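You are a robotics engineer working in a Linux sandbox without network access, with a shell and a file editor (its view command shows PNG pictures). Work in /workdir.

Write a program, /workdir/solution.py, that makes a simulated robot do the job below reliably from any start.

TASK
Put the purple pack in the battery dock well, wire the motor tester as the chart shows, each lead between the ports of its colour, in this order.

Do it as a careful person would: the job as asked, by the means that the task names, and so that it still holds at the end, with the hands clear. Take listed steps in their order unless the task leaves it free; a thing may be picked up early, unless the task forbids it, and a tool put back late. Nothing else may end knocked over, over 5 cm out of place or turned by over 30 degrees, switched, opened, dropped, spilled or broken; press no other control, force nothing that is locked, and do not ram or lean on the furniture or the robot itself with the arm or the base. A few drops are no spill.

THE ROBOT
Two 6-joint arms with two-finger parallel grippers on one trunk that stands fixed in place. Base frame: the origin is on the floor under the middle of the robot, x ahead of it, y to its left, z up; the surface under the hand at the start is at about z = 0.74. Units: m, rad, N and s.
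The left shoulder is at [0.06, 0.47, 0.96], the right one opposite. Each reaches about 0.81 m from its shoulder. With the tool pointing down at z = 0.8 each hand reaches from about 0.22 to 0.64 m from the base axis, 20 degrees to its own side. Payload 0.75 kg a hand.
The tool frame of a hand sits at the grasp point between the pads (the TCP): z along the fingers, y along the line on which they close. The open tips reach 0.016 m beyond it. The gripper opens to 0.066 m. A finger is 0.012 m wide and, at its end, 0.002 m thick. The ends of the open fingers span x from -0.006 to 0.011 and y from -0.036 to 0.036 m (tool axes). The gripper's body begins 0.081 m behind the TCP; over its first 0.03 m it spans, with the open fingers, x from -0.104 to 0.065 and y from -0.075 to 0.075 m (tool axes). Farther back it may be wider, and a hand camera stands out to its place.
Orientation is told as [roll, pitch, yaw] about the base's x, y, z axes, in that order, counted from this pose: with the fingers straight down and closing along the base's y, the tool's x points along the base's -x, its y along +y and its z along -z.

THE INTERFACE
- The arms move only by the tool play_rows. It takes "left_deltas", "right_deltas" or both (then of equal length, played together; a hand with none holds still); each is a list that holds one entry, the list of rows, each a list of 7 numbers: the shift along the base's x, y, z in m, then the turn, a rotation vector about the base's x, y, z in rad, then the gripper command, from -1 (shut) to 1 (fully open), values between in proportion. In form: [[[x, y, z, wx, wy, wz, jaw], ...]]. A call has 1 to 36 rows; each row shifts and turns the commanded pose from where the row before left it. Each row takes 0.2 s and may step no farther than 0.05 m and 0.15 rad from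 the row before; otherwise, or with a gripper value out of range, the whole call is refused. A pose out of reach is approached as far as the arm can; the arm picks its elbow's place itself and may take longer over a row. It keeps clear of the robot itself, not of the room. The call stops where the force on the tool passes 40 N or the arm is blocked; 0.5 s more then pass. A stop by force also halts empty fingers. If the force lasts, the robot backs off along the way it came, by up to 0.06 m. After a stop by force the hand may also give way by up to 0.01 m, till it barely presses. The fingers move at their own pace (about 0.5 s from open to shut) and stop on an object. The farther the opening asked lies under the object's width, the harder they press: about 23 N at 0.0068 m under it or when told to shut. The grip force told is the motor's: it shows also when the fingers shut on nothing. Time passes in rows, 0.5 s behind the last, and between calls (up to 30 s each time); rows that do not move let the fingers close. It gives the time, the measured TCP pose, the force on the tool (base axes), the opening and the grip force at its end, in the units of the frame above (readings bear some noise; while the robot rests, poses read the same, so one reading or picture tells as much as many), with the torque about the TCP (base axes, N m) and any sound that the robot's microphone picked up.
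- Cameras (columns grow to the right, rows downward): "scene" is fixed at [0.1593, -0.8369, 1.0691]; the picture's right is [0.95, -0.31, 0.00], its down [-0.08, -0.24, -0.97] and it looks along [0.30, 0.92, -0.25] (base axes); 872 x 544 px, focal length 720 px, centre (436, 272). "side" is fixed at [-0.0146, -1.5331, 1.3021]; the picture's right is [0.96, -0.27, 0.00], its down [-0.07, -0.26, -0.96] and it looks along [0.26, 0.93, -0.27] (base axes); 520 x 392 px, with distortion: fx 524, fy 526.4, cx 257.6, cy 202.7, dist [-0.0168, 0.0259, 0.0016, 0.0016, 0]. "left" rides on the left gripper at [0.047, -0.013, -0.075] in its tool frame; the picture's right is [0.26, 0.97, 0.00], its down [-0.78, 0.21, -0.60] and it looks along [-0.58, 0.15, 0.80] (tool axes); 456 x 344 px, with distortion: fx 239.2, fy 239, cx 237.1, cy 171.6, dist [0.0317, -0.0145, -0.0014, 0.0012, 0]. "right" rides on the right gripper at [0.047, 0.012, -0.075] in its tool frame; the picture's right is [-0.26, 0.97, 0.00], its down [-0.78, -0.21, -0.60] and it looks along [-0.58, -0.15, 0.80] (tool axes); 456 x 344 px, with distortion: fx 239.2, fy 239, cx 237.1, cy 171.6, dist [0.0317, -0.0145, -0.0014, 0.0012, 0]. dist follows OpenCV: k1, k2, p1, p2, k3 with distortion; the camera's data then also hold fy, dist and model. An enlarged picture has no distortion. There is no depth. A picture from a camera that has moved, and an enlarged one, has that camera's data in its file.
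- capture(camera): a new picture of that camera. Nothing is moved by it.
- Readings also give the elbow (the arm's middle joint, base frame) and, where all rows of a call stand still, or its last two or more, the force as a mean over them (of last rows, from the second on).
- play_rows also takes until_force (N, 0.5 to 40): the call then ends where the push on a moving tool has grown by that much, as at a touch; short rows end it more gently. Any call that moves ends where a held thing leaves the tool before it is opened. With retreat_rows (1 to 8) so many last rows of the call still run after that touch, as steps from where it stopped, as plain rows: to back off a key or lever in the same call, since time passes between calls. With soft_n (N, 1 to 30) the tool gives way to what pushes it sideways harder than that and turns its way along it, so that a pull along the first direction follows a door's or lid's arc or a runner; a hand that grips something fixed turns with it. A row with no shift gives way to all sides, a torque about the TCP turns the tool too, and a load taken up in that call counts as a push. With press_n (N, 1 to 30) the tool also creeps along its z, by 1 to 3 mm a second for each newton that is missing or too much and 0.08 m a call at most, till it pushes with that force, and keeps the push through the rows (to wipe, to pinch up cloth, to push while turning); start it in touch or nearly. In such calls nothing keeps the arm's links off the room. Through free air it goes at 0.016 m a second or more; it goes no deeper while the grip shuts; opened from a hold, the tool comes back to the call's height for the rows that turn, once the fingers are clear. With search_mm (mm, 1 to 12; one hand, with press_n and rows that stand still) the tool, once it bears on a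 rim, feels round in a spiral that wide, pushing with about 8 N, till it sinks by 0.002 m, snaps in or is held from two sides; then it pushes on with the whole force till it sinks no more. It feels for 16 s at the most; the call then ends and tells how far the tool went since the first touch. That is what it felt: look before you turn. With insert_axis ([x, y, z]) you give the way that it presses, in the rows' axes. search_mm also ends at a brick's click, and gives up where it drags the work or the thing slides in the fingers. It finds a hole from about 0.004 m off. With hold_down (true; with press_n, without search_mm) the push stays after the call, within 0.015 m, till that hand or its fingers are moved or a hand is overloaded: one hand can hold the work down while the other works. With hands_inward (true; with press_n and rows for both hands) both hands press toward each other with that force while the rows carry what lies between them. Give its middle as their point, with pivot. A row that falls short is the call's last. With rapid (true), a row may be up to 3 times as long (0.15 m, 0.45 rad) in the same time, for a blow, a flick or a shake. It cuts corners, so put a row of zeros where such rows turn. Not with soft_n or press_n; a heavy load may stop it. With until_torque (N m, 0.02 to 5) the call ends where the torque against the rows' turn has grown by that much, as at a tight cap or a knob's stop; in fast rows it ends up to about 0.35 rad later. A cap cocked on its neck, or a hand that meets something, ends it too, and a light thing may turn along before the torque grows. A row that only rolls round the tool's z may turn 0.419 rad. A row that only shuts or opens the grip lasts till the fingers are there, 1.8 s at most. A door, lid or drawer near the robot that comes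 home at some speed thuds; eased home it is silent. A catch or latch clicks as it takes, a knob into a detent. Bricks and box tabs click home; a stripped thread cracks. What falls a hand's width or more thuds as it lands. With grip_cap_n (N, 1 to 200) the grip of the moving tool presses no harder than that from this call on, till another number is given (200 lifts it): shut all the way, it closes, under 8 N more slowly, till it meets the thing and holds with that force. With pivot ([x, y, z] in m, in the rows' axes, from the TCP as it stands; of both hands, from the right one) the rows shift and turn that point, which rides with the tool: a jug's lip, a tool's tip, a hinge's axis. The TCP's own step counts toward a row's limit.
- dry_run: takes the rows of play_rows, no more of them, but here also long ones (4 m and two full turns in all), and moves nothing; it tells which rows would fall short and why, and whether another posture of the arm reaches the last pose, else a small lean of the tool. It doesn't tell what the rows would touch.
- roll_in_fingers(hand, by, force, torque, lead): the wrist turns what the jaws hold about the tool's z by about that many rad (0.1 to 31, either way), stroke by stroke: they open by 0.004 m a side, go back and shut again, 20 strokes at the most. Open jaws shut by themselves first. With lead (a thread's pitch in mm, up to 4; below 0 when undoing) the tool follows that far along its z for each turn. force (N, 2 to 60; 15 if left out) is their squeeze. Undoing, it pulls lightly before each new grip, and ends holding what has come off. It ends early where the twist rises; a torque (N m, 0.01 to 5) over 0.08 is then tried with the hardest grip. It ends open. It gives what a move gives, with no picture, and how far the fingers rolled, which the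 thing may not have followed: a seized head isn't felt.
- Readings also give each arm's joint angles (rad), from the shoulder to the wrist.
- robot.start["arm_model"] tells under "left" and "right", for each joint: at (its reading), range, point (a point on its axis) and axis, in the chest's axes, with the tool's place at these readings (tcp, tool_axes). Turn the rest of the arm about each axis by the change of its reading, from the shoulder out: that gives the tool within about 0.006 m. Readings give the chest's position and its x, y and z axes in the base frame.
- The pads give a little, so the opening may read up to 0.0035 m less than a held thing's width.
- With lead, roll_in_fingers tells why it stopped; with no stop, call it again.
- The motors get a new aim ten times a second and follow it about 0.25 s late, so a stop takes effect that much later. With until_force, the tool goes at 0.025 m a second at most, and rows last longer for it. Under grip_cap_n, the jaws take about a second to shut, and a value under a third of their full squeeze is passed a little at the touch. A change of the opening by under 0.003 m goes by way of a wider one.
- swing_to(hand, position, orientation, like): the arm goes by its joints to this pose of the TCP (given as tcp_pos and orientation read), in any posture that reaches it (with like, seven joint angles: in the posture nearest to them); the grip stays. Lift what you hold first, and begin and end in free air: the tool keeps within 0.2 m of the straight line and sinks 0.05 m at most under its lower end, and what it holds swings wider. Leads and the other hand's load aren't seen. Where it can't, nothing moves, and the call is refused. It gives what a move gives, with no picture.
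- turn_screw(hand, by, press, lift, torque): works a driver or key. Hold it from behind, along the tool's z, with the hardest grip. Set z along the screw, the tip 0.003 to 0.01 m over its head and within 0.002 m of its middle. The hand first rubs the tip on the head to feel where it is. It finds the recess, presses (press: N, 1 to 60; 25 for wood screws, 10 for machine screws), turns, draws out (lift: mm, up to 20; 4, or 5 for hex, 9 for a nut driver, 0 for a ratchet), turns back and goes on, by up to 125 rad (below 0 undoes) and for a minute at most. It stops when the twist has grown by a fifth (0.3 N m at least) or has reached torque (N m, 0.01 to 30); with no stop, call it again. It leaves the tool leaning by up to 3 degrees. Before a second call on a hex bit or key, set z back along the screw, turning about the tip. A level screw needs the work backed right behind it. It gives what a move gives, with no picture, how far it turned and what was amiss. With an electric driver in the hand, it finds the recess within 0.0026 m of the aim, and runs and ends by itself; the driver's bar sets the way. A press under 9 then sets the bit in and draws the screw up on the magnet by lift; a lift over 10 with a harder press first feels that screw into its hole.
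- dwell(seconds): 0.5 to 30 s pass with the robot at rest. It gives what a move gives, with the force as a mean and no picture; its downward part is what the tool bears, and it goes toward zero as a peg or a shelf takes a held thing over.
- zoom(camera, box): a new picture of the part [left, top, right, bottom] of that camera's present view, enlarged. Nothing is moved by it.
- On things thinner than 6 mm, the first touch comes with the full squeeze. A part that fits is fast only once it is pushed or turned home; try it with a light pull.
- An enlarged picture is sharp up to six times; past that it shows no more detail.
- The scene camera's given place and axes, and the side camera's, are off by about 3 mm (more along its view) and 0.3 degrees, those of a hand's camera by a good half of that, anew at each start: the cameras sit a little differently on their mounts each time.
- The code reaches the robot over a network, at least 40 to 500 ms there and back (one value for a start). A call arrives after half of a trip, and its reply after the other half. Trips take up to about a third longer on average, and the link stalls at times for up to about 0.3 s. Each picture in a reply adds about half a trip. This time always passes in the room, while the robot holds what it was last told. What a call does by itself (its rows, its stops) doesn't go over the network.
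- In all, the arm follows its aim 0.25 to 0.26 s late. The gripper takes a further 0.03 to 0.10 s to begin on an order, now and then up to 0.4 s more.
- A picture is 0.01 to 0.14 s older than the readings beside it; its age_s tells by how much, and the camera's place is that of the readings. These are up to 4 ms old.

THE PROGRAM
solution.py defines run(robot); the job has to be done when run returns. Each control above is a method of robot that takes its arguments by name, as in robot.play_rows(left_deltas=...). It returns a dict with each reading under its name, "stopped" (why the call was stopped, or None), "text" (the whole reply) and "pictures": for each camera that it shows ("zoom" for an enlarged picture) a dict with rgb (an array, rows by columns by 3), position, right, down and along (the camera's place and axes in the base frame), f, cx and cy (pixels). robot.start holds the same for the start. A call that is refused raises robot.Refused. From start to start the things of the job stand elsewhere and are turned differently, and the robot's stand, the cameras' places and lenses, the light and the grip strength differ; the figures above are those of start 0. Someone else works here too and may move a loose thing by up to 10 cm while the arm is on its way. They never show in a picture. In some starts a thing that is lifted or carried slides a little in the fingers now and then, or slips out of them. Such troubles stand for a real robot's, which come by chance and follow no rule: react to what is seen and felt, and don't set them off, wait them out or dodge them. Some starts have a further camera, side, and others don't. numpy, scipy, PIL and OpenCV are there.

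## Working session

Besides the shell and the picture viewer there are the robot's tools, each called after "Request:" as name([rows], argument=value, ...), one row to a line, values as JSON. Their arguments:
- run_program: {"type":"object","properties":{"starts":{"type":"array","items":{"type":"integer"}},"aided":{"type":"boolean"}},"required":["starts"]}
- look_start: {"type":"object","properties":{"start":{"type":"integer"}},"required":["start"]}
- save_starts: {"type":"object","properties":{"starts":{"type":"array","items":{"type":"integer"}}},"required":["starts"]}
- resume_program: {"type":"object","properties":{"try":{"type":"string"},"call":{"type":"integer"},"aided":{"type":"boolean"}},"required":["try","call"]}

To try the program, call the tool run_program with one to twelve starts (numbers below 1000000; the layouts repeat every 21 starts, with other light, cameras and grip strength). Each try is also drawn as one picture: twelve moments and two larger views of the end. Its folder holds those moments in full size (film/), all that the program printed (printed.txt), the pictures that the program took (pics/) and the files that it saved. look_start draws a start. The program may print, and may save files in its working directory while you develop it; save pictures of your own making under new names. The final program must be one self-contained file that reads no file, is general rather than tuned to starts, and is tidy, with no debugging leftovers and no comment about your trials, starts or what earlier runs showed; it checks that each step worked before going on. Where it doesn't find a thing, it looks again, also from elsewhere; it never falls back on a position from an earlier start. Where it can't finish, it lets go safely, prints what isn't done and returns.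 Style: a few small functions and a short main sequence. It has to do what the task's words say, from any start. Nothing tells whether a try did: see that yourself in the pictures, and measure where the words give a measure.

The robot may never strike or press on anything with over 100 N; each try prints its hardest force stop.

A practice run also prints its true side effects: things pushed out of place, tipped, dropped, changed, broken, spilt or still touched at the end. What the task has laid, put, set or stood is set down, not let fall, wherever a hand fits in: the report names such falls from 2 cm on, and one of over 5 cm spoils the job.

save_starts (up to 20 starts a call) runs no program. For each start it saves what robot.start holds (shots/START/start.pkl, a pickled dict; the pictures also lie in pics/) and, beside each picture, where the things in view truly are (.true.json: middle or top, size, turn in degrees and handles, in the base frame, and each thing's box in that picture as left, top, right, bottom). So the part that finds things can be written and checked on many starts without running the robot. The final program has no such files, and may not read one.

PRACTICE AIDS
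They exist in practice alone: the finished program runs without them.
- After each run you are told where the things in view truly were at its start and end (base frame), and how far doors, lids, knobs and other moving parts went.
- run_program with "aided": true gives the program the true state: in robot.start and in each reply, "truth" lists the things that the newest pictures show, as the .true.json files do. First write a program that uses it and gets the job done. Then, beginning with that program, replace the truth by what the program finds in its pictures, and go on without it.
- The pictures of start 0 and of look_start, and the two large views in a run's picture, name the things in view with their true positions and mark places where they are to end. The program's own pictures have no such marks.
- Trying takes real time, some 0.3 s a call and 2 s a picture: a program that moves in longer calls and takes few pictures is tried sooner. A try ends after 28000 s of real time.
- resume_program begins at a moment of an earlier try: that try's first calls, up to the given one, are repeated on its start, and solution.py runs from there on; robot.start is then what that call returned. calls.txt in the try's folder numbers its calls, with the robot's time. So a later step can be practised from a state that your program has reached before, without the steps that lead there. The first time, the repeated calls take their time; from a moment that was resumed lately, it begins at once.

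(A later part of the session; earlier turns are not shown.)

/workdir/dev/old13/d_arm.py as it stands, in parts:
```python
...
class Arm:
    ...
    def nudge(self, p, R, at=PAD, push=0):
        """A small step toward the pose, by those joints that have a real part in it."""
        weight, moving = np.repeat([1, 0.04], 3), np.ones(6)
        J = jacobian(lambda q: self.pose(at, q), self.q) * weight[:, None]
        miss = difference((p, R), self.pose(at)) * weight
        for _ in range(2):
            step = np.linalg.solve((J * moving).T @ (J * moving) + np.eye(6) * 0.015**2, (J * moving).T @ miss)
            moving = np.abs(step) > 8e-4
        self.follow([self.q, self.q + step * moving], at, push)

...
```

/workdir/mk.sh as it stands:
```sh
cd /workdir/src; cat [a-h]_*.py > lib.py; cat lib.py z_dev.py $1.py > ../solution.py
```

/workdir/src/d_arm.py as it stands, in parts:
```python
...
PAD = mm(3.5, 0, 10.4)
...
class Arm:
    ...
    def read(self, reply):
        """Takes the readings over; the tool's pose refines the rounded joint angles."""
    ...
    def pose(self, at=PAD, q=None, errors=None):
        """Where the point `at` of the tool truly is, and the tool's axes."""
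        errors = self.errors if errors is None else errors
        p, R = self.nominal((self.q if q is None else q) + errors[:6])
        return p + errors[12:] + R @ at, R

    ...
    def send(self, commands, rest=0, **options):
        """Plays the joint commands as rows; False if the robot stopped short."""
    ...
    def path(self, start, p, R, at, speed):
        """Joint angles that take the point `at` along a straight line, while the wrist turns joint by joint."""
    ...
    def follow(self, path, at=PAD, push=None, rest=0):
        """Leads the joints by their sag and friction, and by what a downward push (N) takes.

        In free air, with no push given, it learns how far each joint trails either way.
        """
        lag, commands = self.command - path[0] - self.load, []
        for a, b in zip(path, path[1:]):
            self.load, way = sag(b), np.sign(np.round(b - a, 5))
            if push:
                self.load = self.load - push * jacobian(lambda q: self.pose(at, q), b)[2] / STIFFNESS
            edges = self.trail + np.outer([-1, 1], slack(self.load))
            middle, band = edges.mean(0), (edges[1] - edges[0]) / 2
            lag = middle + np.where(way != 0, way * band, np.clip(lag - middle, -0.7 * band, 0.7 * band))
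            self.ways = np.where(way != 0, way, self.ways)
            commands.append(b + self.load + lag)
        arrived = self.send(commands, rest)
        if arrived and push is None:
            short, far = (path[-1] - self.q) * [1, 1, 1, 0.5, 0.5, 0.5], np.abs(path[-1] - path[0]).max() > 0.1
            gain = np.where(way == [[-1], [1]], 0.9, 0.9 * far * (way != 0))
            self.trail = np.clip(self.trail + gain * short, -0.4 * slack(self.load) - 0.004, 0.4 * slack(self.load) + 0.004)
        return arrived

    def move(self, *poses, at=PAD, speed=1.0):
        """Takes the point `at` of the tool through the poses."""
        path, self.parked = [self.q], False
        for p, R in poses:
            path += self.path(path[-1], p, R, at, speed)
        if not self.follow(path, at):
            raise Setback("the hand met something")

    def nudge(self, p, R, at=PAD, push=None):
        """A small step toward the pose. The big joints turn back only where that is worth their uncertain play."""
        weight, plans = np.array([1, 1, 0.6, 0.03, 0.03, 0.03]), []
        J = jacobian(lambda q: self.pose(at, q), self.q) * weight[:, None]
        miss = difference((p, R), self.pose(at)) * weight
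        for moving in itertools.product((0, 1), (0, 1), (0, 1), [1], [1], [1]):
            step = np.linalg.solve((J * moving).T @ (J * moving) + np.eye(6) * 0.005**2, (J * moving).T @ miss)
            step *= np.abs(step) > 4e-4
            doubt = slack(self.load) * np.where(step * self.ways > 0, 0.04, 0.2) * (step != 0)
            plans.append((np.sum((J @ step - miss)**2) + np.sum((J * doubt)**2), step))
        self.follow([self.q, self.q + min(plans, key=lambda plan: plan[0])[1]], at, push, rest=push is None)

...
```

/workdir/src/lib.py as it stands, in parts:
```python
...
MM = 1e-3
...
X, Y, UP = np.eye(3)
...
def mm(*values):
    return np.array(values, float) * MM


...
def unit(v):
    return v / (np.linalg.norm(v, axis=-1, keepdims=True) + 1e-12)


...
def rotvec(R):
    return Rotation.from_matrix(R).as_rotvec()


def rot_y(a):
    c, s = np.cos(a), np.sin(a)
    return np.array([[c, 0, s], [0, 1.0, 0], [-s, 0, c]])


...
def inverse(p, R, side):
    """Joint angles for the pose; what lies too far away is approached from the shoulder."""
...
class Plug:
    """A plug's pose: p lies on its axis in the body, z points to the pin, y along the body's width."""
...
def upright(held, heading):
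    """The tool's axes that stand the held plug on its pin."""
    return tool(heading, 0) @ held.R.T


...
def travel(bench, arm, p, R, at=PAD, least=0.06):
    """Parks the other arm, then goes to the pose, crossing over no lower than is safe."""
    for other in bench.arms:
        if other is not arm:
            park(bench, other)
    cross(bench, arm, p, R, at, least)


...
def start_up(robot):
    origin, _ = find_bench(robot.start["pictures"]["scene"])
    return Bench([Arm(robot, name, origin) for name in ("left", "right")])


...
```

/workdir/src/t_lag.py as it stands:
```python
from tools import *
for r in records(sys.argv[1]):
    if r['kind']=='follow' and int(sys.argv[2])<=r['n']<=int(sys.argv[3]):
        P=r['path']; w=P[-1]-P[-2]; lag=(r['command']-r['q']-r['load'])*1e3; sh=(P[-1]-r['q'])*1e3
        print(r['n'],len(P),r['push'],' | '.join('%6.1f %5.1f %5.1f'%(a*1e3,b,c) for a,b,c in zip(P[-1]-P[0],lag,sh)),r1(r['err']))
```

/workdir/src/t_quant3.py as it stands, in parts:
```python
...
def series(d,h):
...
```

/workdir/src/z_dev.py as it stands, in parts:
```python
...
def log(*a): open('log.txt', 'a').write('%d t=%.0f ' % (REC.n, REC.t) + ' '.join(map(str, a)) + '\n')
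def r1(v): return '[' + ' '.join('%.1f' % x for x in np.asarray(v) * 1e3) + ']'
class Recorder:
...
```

View /workdir/v/a.png

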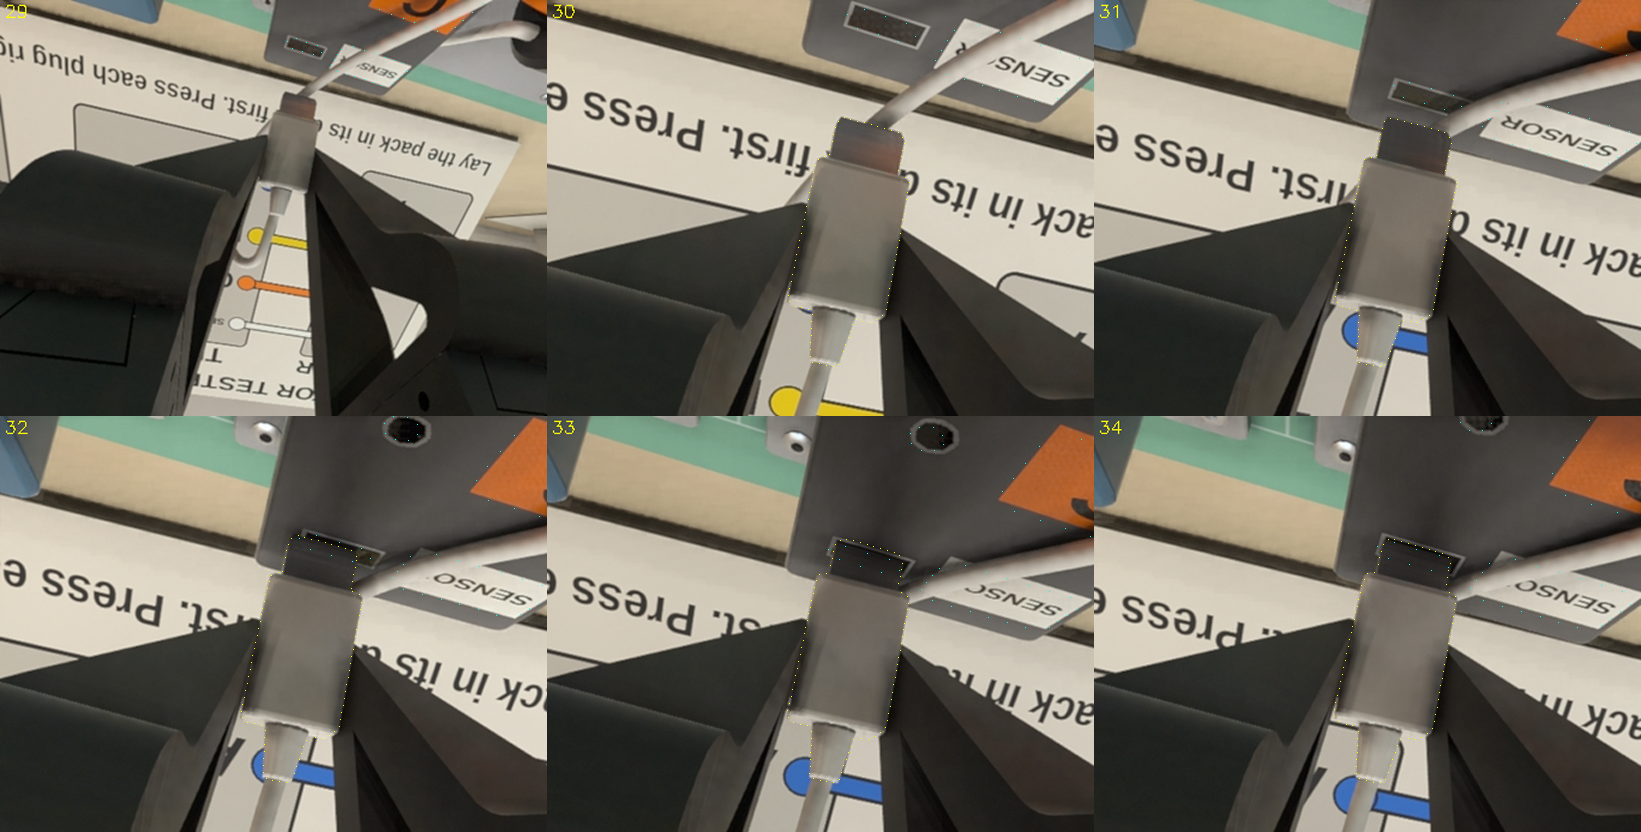

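```bash
cd /workdir/src; cat > t_tmp.py <<'E'
from t_quant3 import *
for d,rng in (('016_1',range(5,65)),):
  for x in series(d,'left'):
    if x['n'] in rng:
        e0=rotvec(x['prev'][1]@x['aim'][1].T); e1=rotvec(x['now'][1]@x['aim'][1].T); T=x['now'][1]
        wc=lambda P:P[0]-.1997*P[1][:,2]
        print(x['n'],'before',r1(e0),'%.1f'%(np.linalg.norm(e0)*1e3),'after',r1(e1),'%.1f'%(np.linalg.norm(e1)*1e3),'turn',r1(e1-e0),'dq',r1(x['now'][2]-x['prev'][2]).astype(int),'wrist',r1(wc(x['now'])-wc(x['aim'])))
E
python3 t_tmp.py
```

```text
5 before [13.6 25.7  4.9] 29.5 after [11.6 24.7  2.7] 27.4 turn [-2.  -1.  -2.2] dq [ 0  1  0  0 -1  0] wrist [-3.8 -0.3 -9. ]
6 before [10.3 24.6  1.2] 26.7 after [10.2 24.6  3.2] 26.8 turn [-0.  0.  2.] dq [ 0  0 -2  0  0  0] wrist [-3.6 -0.6 -8.9]
7 before [ 8.9 24.5  1.7] 26.1 after [ 8.9 23.5  1.7] 25.2 turn [ 0. -1.  0.] dq [-2  0  0  0  0  0] wrist [-3.6 -0.6 -9. ]
8 before [ 7.6 23.3  0.2] 24.5 after [ 6.3 23.3 -0.3] 24.2 turn [-1.3 -0.  -0.5] dq [-1  0  0  0 -2  0] wrist [-2.5  0.2 -9. ]
9 before [ 4.9 23.2 -1.8] 23.8 after [ 4.9 23.2 -1.8] 23.8 turn [0. 0. 0.] dq [0 0 0 0 0 0] wrist [-2.4  0.2 -8.9]
10 before [ 3.6 23.1 -3.3] 23.6 after [11.6 21.1 -0.3] 24.1 turn [ 8. -2.  3.] dq [ 0  0 -2 -3  5 -2] wrist [-2.8  0.3 -8.7]
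11 before [10.3 21.  -1.8] 23.4 after [10.3 21.  -1.8] 23.4 turn [0. 0. 0.] dq [0 0 0 0 0 0] wrist [-2.7  0.3 -8.6]
12 before [ 9.  20.8 -3.3] 22.9 after [12.4 19.8 -6.6] 24.2 turn [ 3.4 -1.  -3.2] dq [ 0  0  0 -5  0  0] wrist [-2.5  0.3 -8.5]
13 before [11.  19.7 -8.1] 23.9 after [16.3 22.7  2.9] 28.1 turn [ 5.3  3.  11. ] dq [ 0  0  0  7 12 -4] wrist [-2.5 -0.1 -8.6]
14 before [15.  22.6  1.4] 27.1 after [15.  22.6  1.4] 27.1 turn [0. 0. 0.] dq [0 0 0 0 0 0] wrist [-2.4 -0.1 -8.5]
15 before [16.3 22.7  2.9] 28.1 after [16.3 22.7  2.9] 28.1 turn [0. 0. 0.] dq [ 0  0 -1  0  0  0] wrist [-2.3 -0.2 -8.5]
16 before [17.6 22.8  4.4] 29.2 after [17.6 22.8  4.4] 29.2 turn [0. 0. 0.] dq [0 0 0 0 0 0] wrist [-2.3 -0.2 -8.4]
17 before [18.9 23.   5.9] 30.4 after [18.9 23.   5.9] 30.4 turn [0. 0. 0.] dq [0 2 0 0 0 0] wrist [-2.2 -0.3 -8.4]
18 before [20.3 23.1  7.4] 31.6 after [14.3 25.1  0.7] 28.9 turn [-5.9  2.  -6.8] dq [ 0  0  0  7 -8 -5] wrist [-2.  -0.  -8.5]
19 before [15.6 25.2  2.2] 29.7 after [17.7 23.2  0.4] 29.1 turn [ 2.  -2.  -1.7] dq [ 0  0  0 -4  1  0] wrist [-2.   0.3 -8.6]
20 before [19.  23.3  1.9] 30.1 after [19.  23.3  1.9] 30.1 turn [0. 0. 0.] dq [ 0  0 -2  0  0  0] wrist [-1.8  0.2 -8.5]
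21 before [20.3 23.4  3.4] 31.2 after [20.3 23.4  5.4] 31.5 turn [-0.  0.  2.] dq [0 0 0 0 2 0] wrist [-1.8  0.2 -8.4]
22 before [21.6 23.6  6.9] 32.7 after [ 9.  18.6 -3.3] 20.9 turn [-12.6  -5.  -10.2] dq [  0   0   0  -7 -17   9] wrist [-1.8 -0.2 -8.7]
23 before [10.3 18.7 -1.8] 21.4 after [ 7.6 19.7 -1.8] 21.2 turn [-2.7  1.  -0. ] dq [0 0 0 2 0 0] wrist [-1.8  0.1 -8.7]
24 before [ 8.9 19.8 -0.3] 21.8 after [10.3 19.8  1.2] 22.4 turn [1.3 0.  1.5] dq [0 0 0 0 0 0] wrist [-1.8 -0.1 -8.7]
25 before [ 9.9 17.8  1.6] 20.5 after [ 9.9 17.8  1.6] 20.5 turn [0. 0. 0.] dq [0 0 0 0 0 0] wrist [-1.7 -0.1 -8.7]
26 before [ 9.6 15.9  2.1] 18.7 after [ 9.6 14.8  0.1] 17.7 turn [ 0. -1. -2.] dq [ 0  0  0 -2  0  0] wrist [-1.7  0.2 -8.9]
27 before [ 9.3 12.9  0.6] 15.9 after [ 9.3 20.9  0.6] 22.9 turn [ 0.  8. -0.] dq [  0   0   0  18   0 -14] wrist [-1.8  0.3 -8.8]
28 before [ 9.  18.9  1. ] 20.9 after [ 9.  18.9  1. ] 20.9 turn [0. 0. 0.] dq [0 0 0 0 0 0] wrist [-1.8  0.4 -8.8]
29 before [ 8.7 16.9  1.5] 19.1 after [ 8.7 16.9  1.5] 19.1 turn [0. 0. 0.] dq [0 0 0 0 0 0] wrist [-1.7  0.4 -8.8]
30 before [ 8.4 14.9  2. ] 17.2 after [11.1 15.9  4. ] 19.8 turn [2.7 1.  2. ] dq [ 0  0  0 -2  1  0] wrist [-1.6  0.2 -8.6]
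31 before [10.8 13.9  4.5] 18.2 after [12.2 13.9  6. ] 19.4 turn [1.3 0.  1.5] dq [ 0  0 -2  0  2 -2] wrist [-1.1 -0.3 -8.6]
32 before [11.9 11.9  6.5] 18.0 after [ 9.3 17.9 -3.5] 20.4 turn [ -2.6   6.  -10. ] dq [ -2   2   0  16  -7 -15] wrist [-1.5  0.1 -8.8]
33 before [ 9.  15.9 -3. ] 18.5 after [ 9.  15.9 -3. ] 18.5 turn [0. 0. 0.] dq [0 0 0 0 0 0] wrist [-1.5  0.2 -8.9]
34 before [ 8.7 13.9 -2.5] 16.6 after [10.1 13.9 -3. ] 17.4 turn [ 1.4 -0.  -0.5] dq [ 0  0  2 -2  0  0] wrist [-1.4 -0.1 -8.8]
35 before [10.4 15.9 -3.5] 19.3 after [10.4 15.9 -3.5] 19.3 turn [0. 0. 0.] dq [0 0 0 0 0 0] wrist [-1.4 -0.  -8.9]
36 before [10.7 17.8 -4. ] 21.2 after [10.7 17.8 -4. ] 21.2 turn [0. 0. 0.] dq [0 0 0 0 0 0] wrist [-1.5  0.1 -9.1]
37 before [10.9 19.8 -4.5] 23.1 after [ 9.6 21.9 -4. ] 24.2 turn [-1.3  2.   0.5] dq [ 0  0  0  3  0 -2] wrist [-1.3  0.2 -9. ]
38 before [ 9.9 23.8 -4.5] 26.2 after [ 9.9 23.8 -4.5] 26.2 turn [0. 0. 0.] dq [ 0  0  0  2  0 -4] wrist [-1.7  0.3 -9.3]
39 before [10.2 25.8 -5. ] 28.2 after [11.5 24.9  1.5] 27.4 turn [ 1.3 -1.   6.5] dq [ 0  0  0 -5  4  9] wrist [-1.2  0.  -9. ]
40 before [11.8 26.8  1. ] 29.3 after [13.1 24.8  0.5] 28.1 turn [ 1.3 -2.  -0.5] dq [ 0  0 -2 -4  0  2] wrist [-1.1 -0.1 -9. ]
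41 before [13.4 26.8 -0. ] 30.0 after [14.1 24.8 -2.2] 28.6 turn [ 0.7 -2.  -2.2] dq [ 0  0  0 -3  0  2] wrist [-1.3  0.3 -9.3]
42 before [14.4 26.8 -2.7] 30.6 after [14.4 26.8 -2.7] 30.6 turn [0. 0. 0.] dq [0 0 0 0 0 0] wrist [-1.3  0.3 -9.3]
43 before [14.7 28.8 -3.2] 32.5 after [14.7 30.8 -2.2] 34.2 turn [0. 2. 1.] dq [ 0  0  0  3  0 -2] wrist [-1.   0.1 -9.1]
44 before [15.1 32.8 -2.7] 36.2 after [ 7.7 21.8 -5.8] 23.8 turn [ -7.4 -11.   -3.2] dq [  0   0   0 -19  -6  19] wrist [-1.1  0.5 -9.2]
45 before [ 6.2 19.8 -5.8] 21.6 after [11.4 21.9  4.2] 25.0 turn [ 5.3  2.  10. ] dq [0 0 0 2 9 0] wrist [-0.9 -0.2 -8.4]
46 before [ 9.9 19.9  4.2] 22.6 after [ 9.9 17.9  4.2] 20.8 turn [-0. -2.  0.] dq [ 0  0  0 -2  0  3] wrist [-0.7 -0.5 -7.9]
47 before [ 8.4 15.9  4.2] 18.4 after [ 7.1 13.9  4.7] 16.2 turn [-1.3 -2.   0.5] dq [ 0  0  0 -7  0  6] wrist [-0.3 -0.7 -7.2]
48 before [ 5.6 11.9  4.7] 13.9 after [ 5.6 10.9  4.7] 13.1 turn [-0. -1.  0.] dq [ 0  0  0 -5 -2  5] wrist [-0.  -1.  -6.8]
49 before [4.1 8.9 4.7] 10.8 after [ 2.7 15.9  5.2] 16.9 turn [-1.3  7.   0.5] dq [  0   0   2  14   0 -11] wrist [ 0.4 -1.  -6.1]
50 before [ 1.2 13.9  5.2] 14.8 after [ 3.9 13.8  4.2] 15.0 turn [ 2.7 -0.  -1. ] dq [ 0  0  2 -2  0  0] wrist [ 0.2 -0.8 -6.5]
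51 before [ 2.4 11.8  4.2] 12.8 after [ 5.8 13.8  5.9] 16.1 turn [3.4 2.  1.7] dq [0 0 0 0 4 0] wrist [ 0.7 -1.1 -5.8]
52 before [ 4.3 11.8  5.9] 13.9 after [ 7.7 10.8  4.6] 14.0 turn [ 3.4 -1.  -1.3] dq [ 0  0  5 -5  0  4] wrist [ 0.5 -1.  -6.5]
53 before [6.2 8.8 4.6] 11.7 after [ 8.9 10.8  4.6] 14.7 turn [ 2.7  2.  -0. ] dq [ 0  0  7 -7 -2  7] wrist [-0.1 -0.5 -7.4]
54 before [7.4 8.8 4.6] 12.3 after [ 8.2 15.7 -1.7] 17.8 turn [ 0.8  7.  -6.3] dq [  0   0   2  10  -3 -14] wrist [-0.2 -0.6 -7.3]
55 before [ 9.7 17.7 -1.7] 20.3 after [12.4 17.7 -0.7] 21.6 turn [ 2.7 -0.   1. ] dq [ 0  2  0  0  0 -2] wrist [-0.5 -0.6 -8. ]
56 before [13.9 19.7 -0.7] 24.1 after [15.3 23.7 -1.3] 28.2 turn [ 1.4  4.  -0.5] dq [ 0  0  0  6  1 -5] wrist [-0.6 -0.1 -8.6]
57 before [16.9 25.7 -1.3] 30.7 after [15.4 19.7 -0.7] 25.0 turn [-1.5 -6.   0.6] dq [  0   0   0 -11   0  10] wrist [-1.   0.2 -9.2]
58 before [16.9 21.7 -0.7] 27.5 after [16.9 23.7  2.3] 29.2 turn [0. 2. 3.] dq [ 0  0  0  5  2 -3] wrist [-1.5  0.3 -9.9]
59 before [18.4 25.7  2.3] 31.7 after [18.4 27.7  2.2] 33.3 turn [ 0.  2. -0.] dq [ 0  0 -2  4  2 -2] wrist [ -1.6   0.8 -10.6]
60 before [19.9 29.7  2.2] 35.8 after [18.5 25.7  2.8] 31.8 turn [-1.4 -4.   0.6] dq [ 0  0  0 -5  0  5] wrist [ -2.1   1.1 -11.4]
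61 before [20.  27.7  2.8] 34.3 after [17.9 26.8  5.6] 32.7 turn [-2.1 -0.9  2.8] dq [ 0  0 -4  1  0  0] wrist [ -1.8   0.6 -10.9]
62 before [19.4 28.8  5.6] 35.2 after [19.4 28.8  2.6] 34.8 turn [ 0. -0. -3.] dq [ 0  0  0  0 -4 -1] wrist [ -2.2   0.5 -11.3]
63 before [20.9 30.8  2.6] 37.3 after [16.9 28.8 -1.9] 33.4 turn [-4.  -2.  -4.5] dq [ 0  0 -1  0 -3  0] wrist [ -2.4   1.2 -12.2]
64 before [18.4 30.8 -1.9] 35.9 after [18.4 30.8 -1.9] 35.9 turn [0. 0. 0.] dq [ 0  0  0 -1  0  1] wrist [ -2.5   1.4 -12.6]
```

```bash
cd /workdir/src; cat > t_tmp.py <<'E'
from t_quant3 import *
D=[x for d,h in (('015_1','left'),('016_1','left')) for x in series(d,h) if not x['big']]
W=np.array([x['w'] for x in D]); W=W-W.mean(0); R0=D[0]['now'][1]
rng=np.random.default_rng(0)
for k,v in dict(cmd=[rotvec(x['aim'][1]@R0.T) for x in D],prev=[rotvec(x['prev'][1]@R0.T) for x in D],diff=[rotvec(x['aim'][1]@x['prev'][1].T) for x in D]).items():
    v=np.array(v); K=rng.uniform(-1,1,(200000,3))*2*np.pi/.006; K=K[(np.linalg.norm(K,axis=1)>2*np.pi/.025)&(K[:,1]+K[:,2]>0)]
    def sc(K):
        z=np.exp(1j*(K@v.T)); return (z-z.mean(-1,keepdims=True))@W/len(W)/W.std(0)
    s=np.concatenate([np.linalg.norm(sc(K[i:i+20000]),axis=1) for i in range(0,len(K),20000)]); seen=[]
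    for i in np.argsort(-s)[:3000]:
        if len(seen)<5 and all(np.linalg.norm(K[i]-o)>200 for o in seen):
            seen.append(K[i]); c=sc(K[i:i+1])[0]; print(k,'%.2f'%s[i],'period %.4f'%(2*np.pi/np.linalg.norm(K[i])),unit(K[i]).round(2),np.abs(c).round(2),np.angle(c).round(1))
print(R0)
E
python3 t_tmp.py
```

```text
cmd 0.29 period 0.0052 [-0.69  0.6   0.4 ] [0.1  0.2  0.19] [-0.4 -1.8  3. ]
cmd 0.28 period 0.0048 [-0.63  0.4   0.67] [0.13 0.16 0.19] [ 2.  -3.  -1.6]
cmd 0.28 period 0.0044 [-0.68  0.58  0.45] [0.09 0.19 0.18] [-0.  -1.1 -2.7]
cmd 0.27 period 0.0063 [-0.69  0.64  0.34] [0.12 0.18 0.17] [-0.9 -2.7  2.3]
cmd 0.27 period 0.0187 [-0.09  0.78  0.62] [0.09 0.14 0.21] [-1.1  1.5  2.8]
prev 0.47 period 0.0187 [-0.53  0.17  0.83] [0.19 0.12 0.42] [-0.4 -0.1  2.5]
prev 0.41 period 0.0137 [-0.14  0.1   0.99] [0.12 0.05 0.39] [ 0.5 -0.6  2.7]
prev 0.41 period 0.0050 [-0.36 -0.65  0.67] [0.32 0.22 0.15] [-2.  -1.8  2.5]
prev 0.41 period 0.0050 [ 0.35  0.67 -0.66] [0.31 0.23 0.15] [ 2.1  1.9 -2.4]
prev 0.40 period 0.0119 [-0.56  0.33  0.76] [0.19 0.08 0.35] [ 0.6  1.2 -2.8]
diff 0.54 period 0.0148 [ 0.13 -0.06  0.99] [0.13 0.09 0.51] [-1.7  0.8 -1.9]
diff 0.51 period 0.0156 [ 0.51 -0.33  0.79] [0.2  0.17 0.43] [-1.4  1.5 -1.5]
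diff 0.49 period 0.0130 [-0.25  0.19  0.95] [0.03 0.05 0.48] [ 0.  -0.5 -2.1]
diff 0.48 period 0.0215 [ 0.83  0.48 -0.27] [0.3  0.37 0.09] [-1.5 -1.6  1.3]
diff 0.48 period 0.0220 [-0.84 -0.36  0.4 ] [0.29 0.37 0.09] [ 0.6  0.7 -2.4]
[[-0.6697  0.0048  0.7427]
 [ 0.0067  1.     -0.0004]
 [-0.7426  0.0047 -0.6697]]
```

```bash
cd /workdir/src; python3 - <<'E'
s=open('d_arm.py').read()
s=s.replace('''            short, far = (path[-1] - self.q) * [1, 1, 1, 0.5, 0.5, 0.5], np.abs(path[-1] - path[0]).max() > 0.1
            gain = np.where(way == [[-1], [1]], 0.9, 0.9 * far * (way != 0))
''','''            short, far = (path[-1] - self.q) * [1, 1, 1, 0, 0, 0], np.abs(path[-1] - path[0]).max() > 0.1
            gain = np.where(way == [[-1], [1]], 0.6, 0.4 * far * (way != 0))
''')
s=s.replace("at, push, rest=push is None)","at, push)")
open('d_arm.py','w').write(s)
E
cat > x3.py <<'E'
def run(robot):
    robot = Recorder(robot); bench = start_up(robot); rng = np.random.default_rng(1)
    held = Plug('blue', PAD, rot_y(np.radians(48)))
    def shift(arm, d):
        arm.send([inverse(arm.aim[0] + d, arm.aim[1], arm.side)]); log('      nudge to [] off', r1(arm.pose(held.tip)[0] - p))
    for arm, ports in zip(bench.arms, ([(48, 282, 0), (-48, 212, -30)], [(18, 92, 20), (-35, 0, 0)])):
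        arm.opening = 0.012
        for x, y, h in ports:
            port = mm(x, y, 54); R = upright(held, h); log('== port', x, y)
            travel(bench, arm, port + UP * .02, R, at=held.tip, least=.09)
            for k in range(3):
                p = port + np.r_[rng.normal(size=2) * MM * 1.2, 0]
                arm.move((p + UP * 9 * MM, R), at=held.tip, speed=.4); log('   move off', r1(arm.pose(held.tip)[0] - p - UP * 9 * MM))
                for z in (6, 3): arm.nudge(p + UP * z * MM, R, held.tip)
                for z in range(3): shift(arm, -UP * 2 * MM)
E
sh ../mk.sh x3
```

```text
(no output)
```

Request:
run_program(starts=[1], aided=true)

```text
start 1: the program ran to its end; ended at 81 s after 80 calls; force stops 0; side effects: none; picture: runs/017_start1/film.png
truly, at the start (base frame, m): purple pack middle [0.521, -0.236, 0.752], turned -72.0 degrees; battery dock well top [0.542, -0.102, 0.744], turned -90.0 degrees; blue lead middle [0.454, 0.181, 0.743]; blue plug middle [0.442, 0.296, 0.746], turned 6.0 degrees; blue plug middle [0.457, 0.064, 0.746], turned -175.0 degrees; yellow lead middle [0.44, -0.174, 0.743]; yellow plug middle [0.428, -0.058, 0.746], turned 4.0 degrees; yellow plug middle [0.446, -0.29, 0.746], turned -176.0 degrees; orange lead middle [0.395, 0.206, 0.743]; orange plug middle [0.384, 0.322, 0.746], turned 3.0 degrees; orange plug middle [0.401, 0.089, 0.746], turned -176.0 degrees; white lead middle [0.341, -0.053, 0.743]; white plug middle [0.293, 0.05, 0.744], turned 23.0 degrees; white plug middle [0.383, -0.159, 0.744], turned -157.0 degrees; red lead middle [0.395, 0.309, 0.745]; red plug middle [0.387, 0.42, 0.746], turned 11.0 degrees
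truly, at the end (base frame, m): purple pack middle [0.521, -0.236, 0.752], turned -72.0 degrees; battery dock well top [0.542, -0.102, 0.744], turned -90.0 degrees; blue lead middle [0.454, 0.181, 0.743]; blue plug middle [0.442, 0.296, 0.746], turned 6.0 degrees; blue plug middle [0.457, 0.064, 0.746], turned -175.0 degrees; yellow lead middle [0.44, -0.174, 0.743]; yellow plug middle [0.428, -0.058, 0.746], turned 4.0 degrees; yellow plug middle [0.446, -0.29, 0.746], turned -176.0 degrees; orange lead middle [0.395, 0.206, 0.743]; orange plug middle [0.384, 0.322, 0.746], turned 3.0 degrees; orange plug middle [0.401, 0.089, 0.746], turned -176.0 degrees; white lead middle [0.341, -0.053, 0.743]; white plug middle [0.293, 0.05, 0.744], turned 23.0 degrees; white plug middle [0.383, -0.159, 0.744], turned -157.0 degrees; red lead middle [0.395, 0.309, 0.745]; red plug middle [0.387, 0.42, 0.746], turned 11.0 degrees
```

```bash
cd /workdir; grep -v == runs/017_start1/log.txt | sed 's/.*off//' | paste - - - - - - ; cd src; python3 t_lag.py 017_1 5 16
```

```text
 [-0.3 -0.5 0.7]	 [0.3 -0.5 -1.6]	 [0.3 1.4 -0.0]	 [-0.2 1.9 0.4]	 [0.2 1.6 -0.3]	 [0.3 1.7 -2.7]
 [0.8 0.8 -0.2]	 [0.8 -3.2 2.7]	 [-0.8 0.2 0.7]	 [-1.3 1.0 -0.6]	 [-0.9 0.7 -1.3]	 [-1.2 1.1 -3.3]
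 [-0.6 -0.9 -0.5]	 [-0.2 0.5 0.1]	 [-0.5 -1.5 1.2]	 [-0.0 -1.6 4.7]	 [0.4 -1.5 4.7]	 [0.8 -1.8 5.2]
 [-0.7 0.3 -0.5]	 [-1.2 1.1 -1.3]	 [-1.2 1.1 -1.1]	 [-1.1 1.0 -0.2]	 [-1.0 1.4 -2.4]	 [-1.1 1.0 -3.9]
 [-0.0 -2.2 1.2]	 [-0.4 0.6 -0.2]	 [-0.6 0.7 -1.2]	 [-0.4 0.5 -0.2]	 [-0.2 0.3 -2.1]	 [-0.4 0.3 -3.8]
 [0.3 -0.2 0.1]	 [-0.4 0.3 -1.0]	 [-0.5 0.8 -0.8]	 [0.1 0.6 0.8]	 [0.6 0.9 -0.9]	 [0.6 1.0 -3.0]
 [0.3 -0.2 -0.0]	 [0.0 0.0 -0.6]	 [0.5 0.6 1.6]	 [0.1 0.0 1.2]	 [0.7 0.7 0.4]	 [0.1 0.2 -2.9]
 [0.2 -0.6 -2.5]	 [0.1 -0.0 2.5]	 [0.8 0.3 2.7]	 [1.0 0.5 5.8]	 [0.8 2.4 5.9]	 [0.0 2.2 4.5]
 [-0.4 -2.4 -2.3]	 [-0.4 -1.0 0.5]	 [-1.0 -0.1 0.5]	 [-0.6 0.2 3.8]	 [-0.6 -0.0 3.1]	 [-0.3 0.4 3.3]
 [-0.9 -0.9 -2.5]	 [-1.1 -0.3 -1.1]	 [-0.7 -0.3 -0.6]	 [-0.8 -0.3 0.3]	 [-0.8 -0.2 -0.9]	 [-0.8 0.1 -2.3]
 [-0.4 0.3 0.9]	 [-0.7 -1.7 -1.5]	 [-1.4 0.0 -0.8]	 [-1.3 0.4 2.2]	 [-0.8 0.9 2.8]	 [-0.6 1.2 3.1]
 [0.2 -0.5 0.2]	 [0.4 0.5 1.1]	 [0.6 1.5 1.1]	 [0.5 1.1 1.5]	 [0.2 1.7 -0.5]	 [0.2 1.3 -2.5]
5 2 None   -3.7  -3.5   1.0 |   22.4  17.1   3.5 |   -3.1 -14.7  -3.9 |  -47.6  -1.1   1.9 |   -9.5   3.0   6.5 |   46.6   1.3  -3.7 [-0.3 -0.5  0.7]
6 2 None    0.0  -2.5   0.2 |    8.3  11.0  -4.8 |    0.0  -6.6   4.0 |  -16.1  -5.6  -2.6 |   -0.5  -2.9   0.6 |   15.2   5.8   0.8 [ 0.4 -0.5 -1.6]
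7 2 None    0.0  -2.3   0.2 |    2.4  12.3  -0.6 |    0.0  -5.9   0.8 |    0.0  -2.4  -0.3 |    1.0  -3.2  -6.7 |    0.0  -0.6  -4.1 [ 0.3  1.4 -0. ]
11 2 None    5.1   6.1   1.6 |  -21.1 -14.9  -2.4 |   -5.7  -7.8   5.4 |   39.8  -7.5 -10.5 |    5.0  -0.0  -3.5 |  -45.5   5.3  10.3 [ 0.8  0.8 -0.2]
12 2 None    0.0   3.6  -0.4 |    0.0  -8.4   1.6 |   14.3   9.2   5.5 |  -37.6  -9.1  -6.1 |  -15.3   3.3   6.8 |   37.8   5.0  -0.0 [ 1.  -3.2  2.4]
13 2 None    0.0   3.2  -0.5 |   10.2  15.4   2.9 |    0.0   2.9  -1.6 |   -4.5 -10.3  -7.3 |    9.7   1.6  -1.9 |    0.9   7.2   2.2 [-0.8  0.2  0.6]
```

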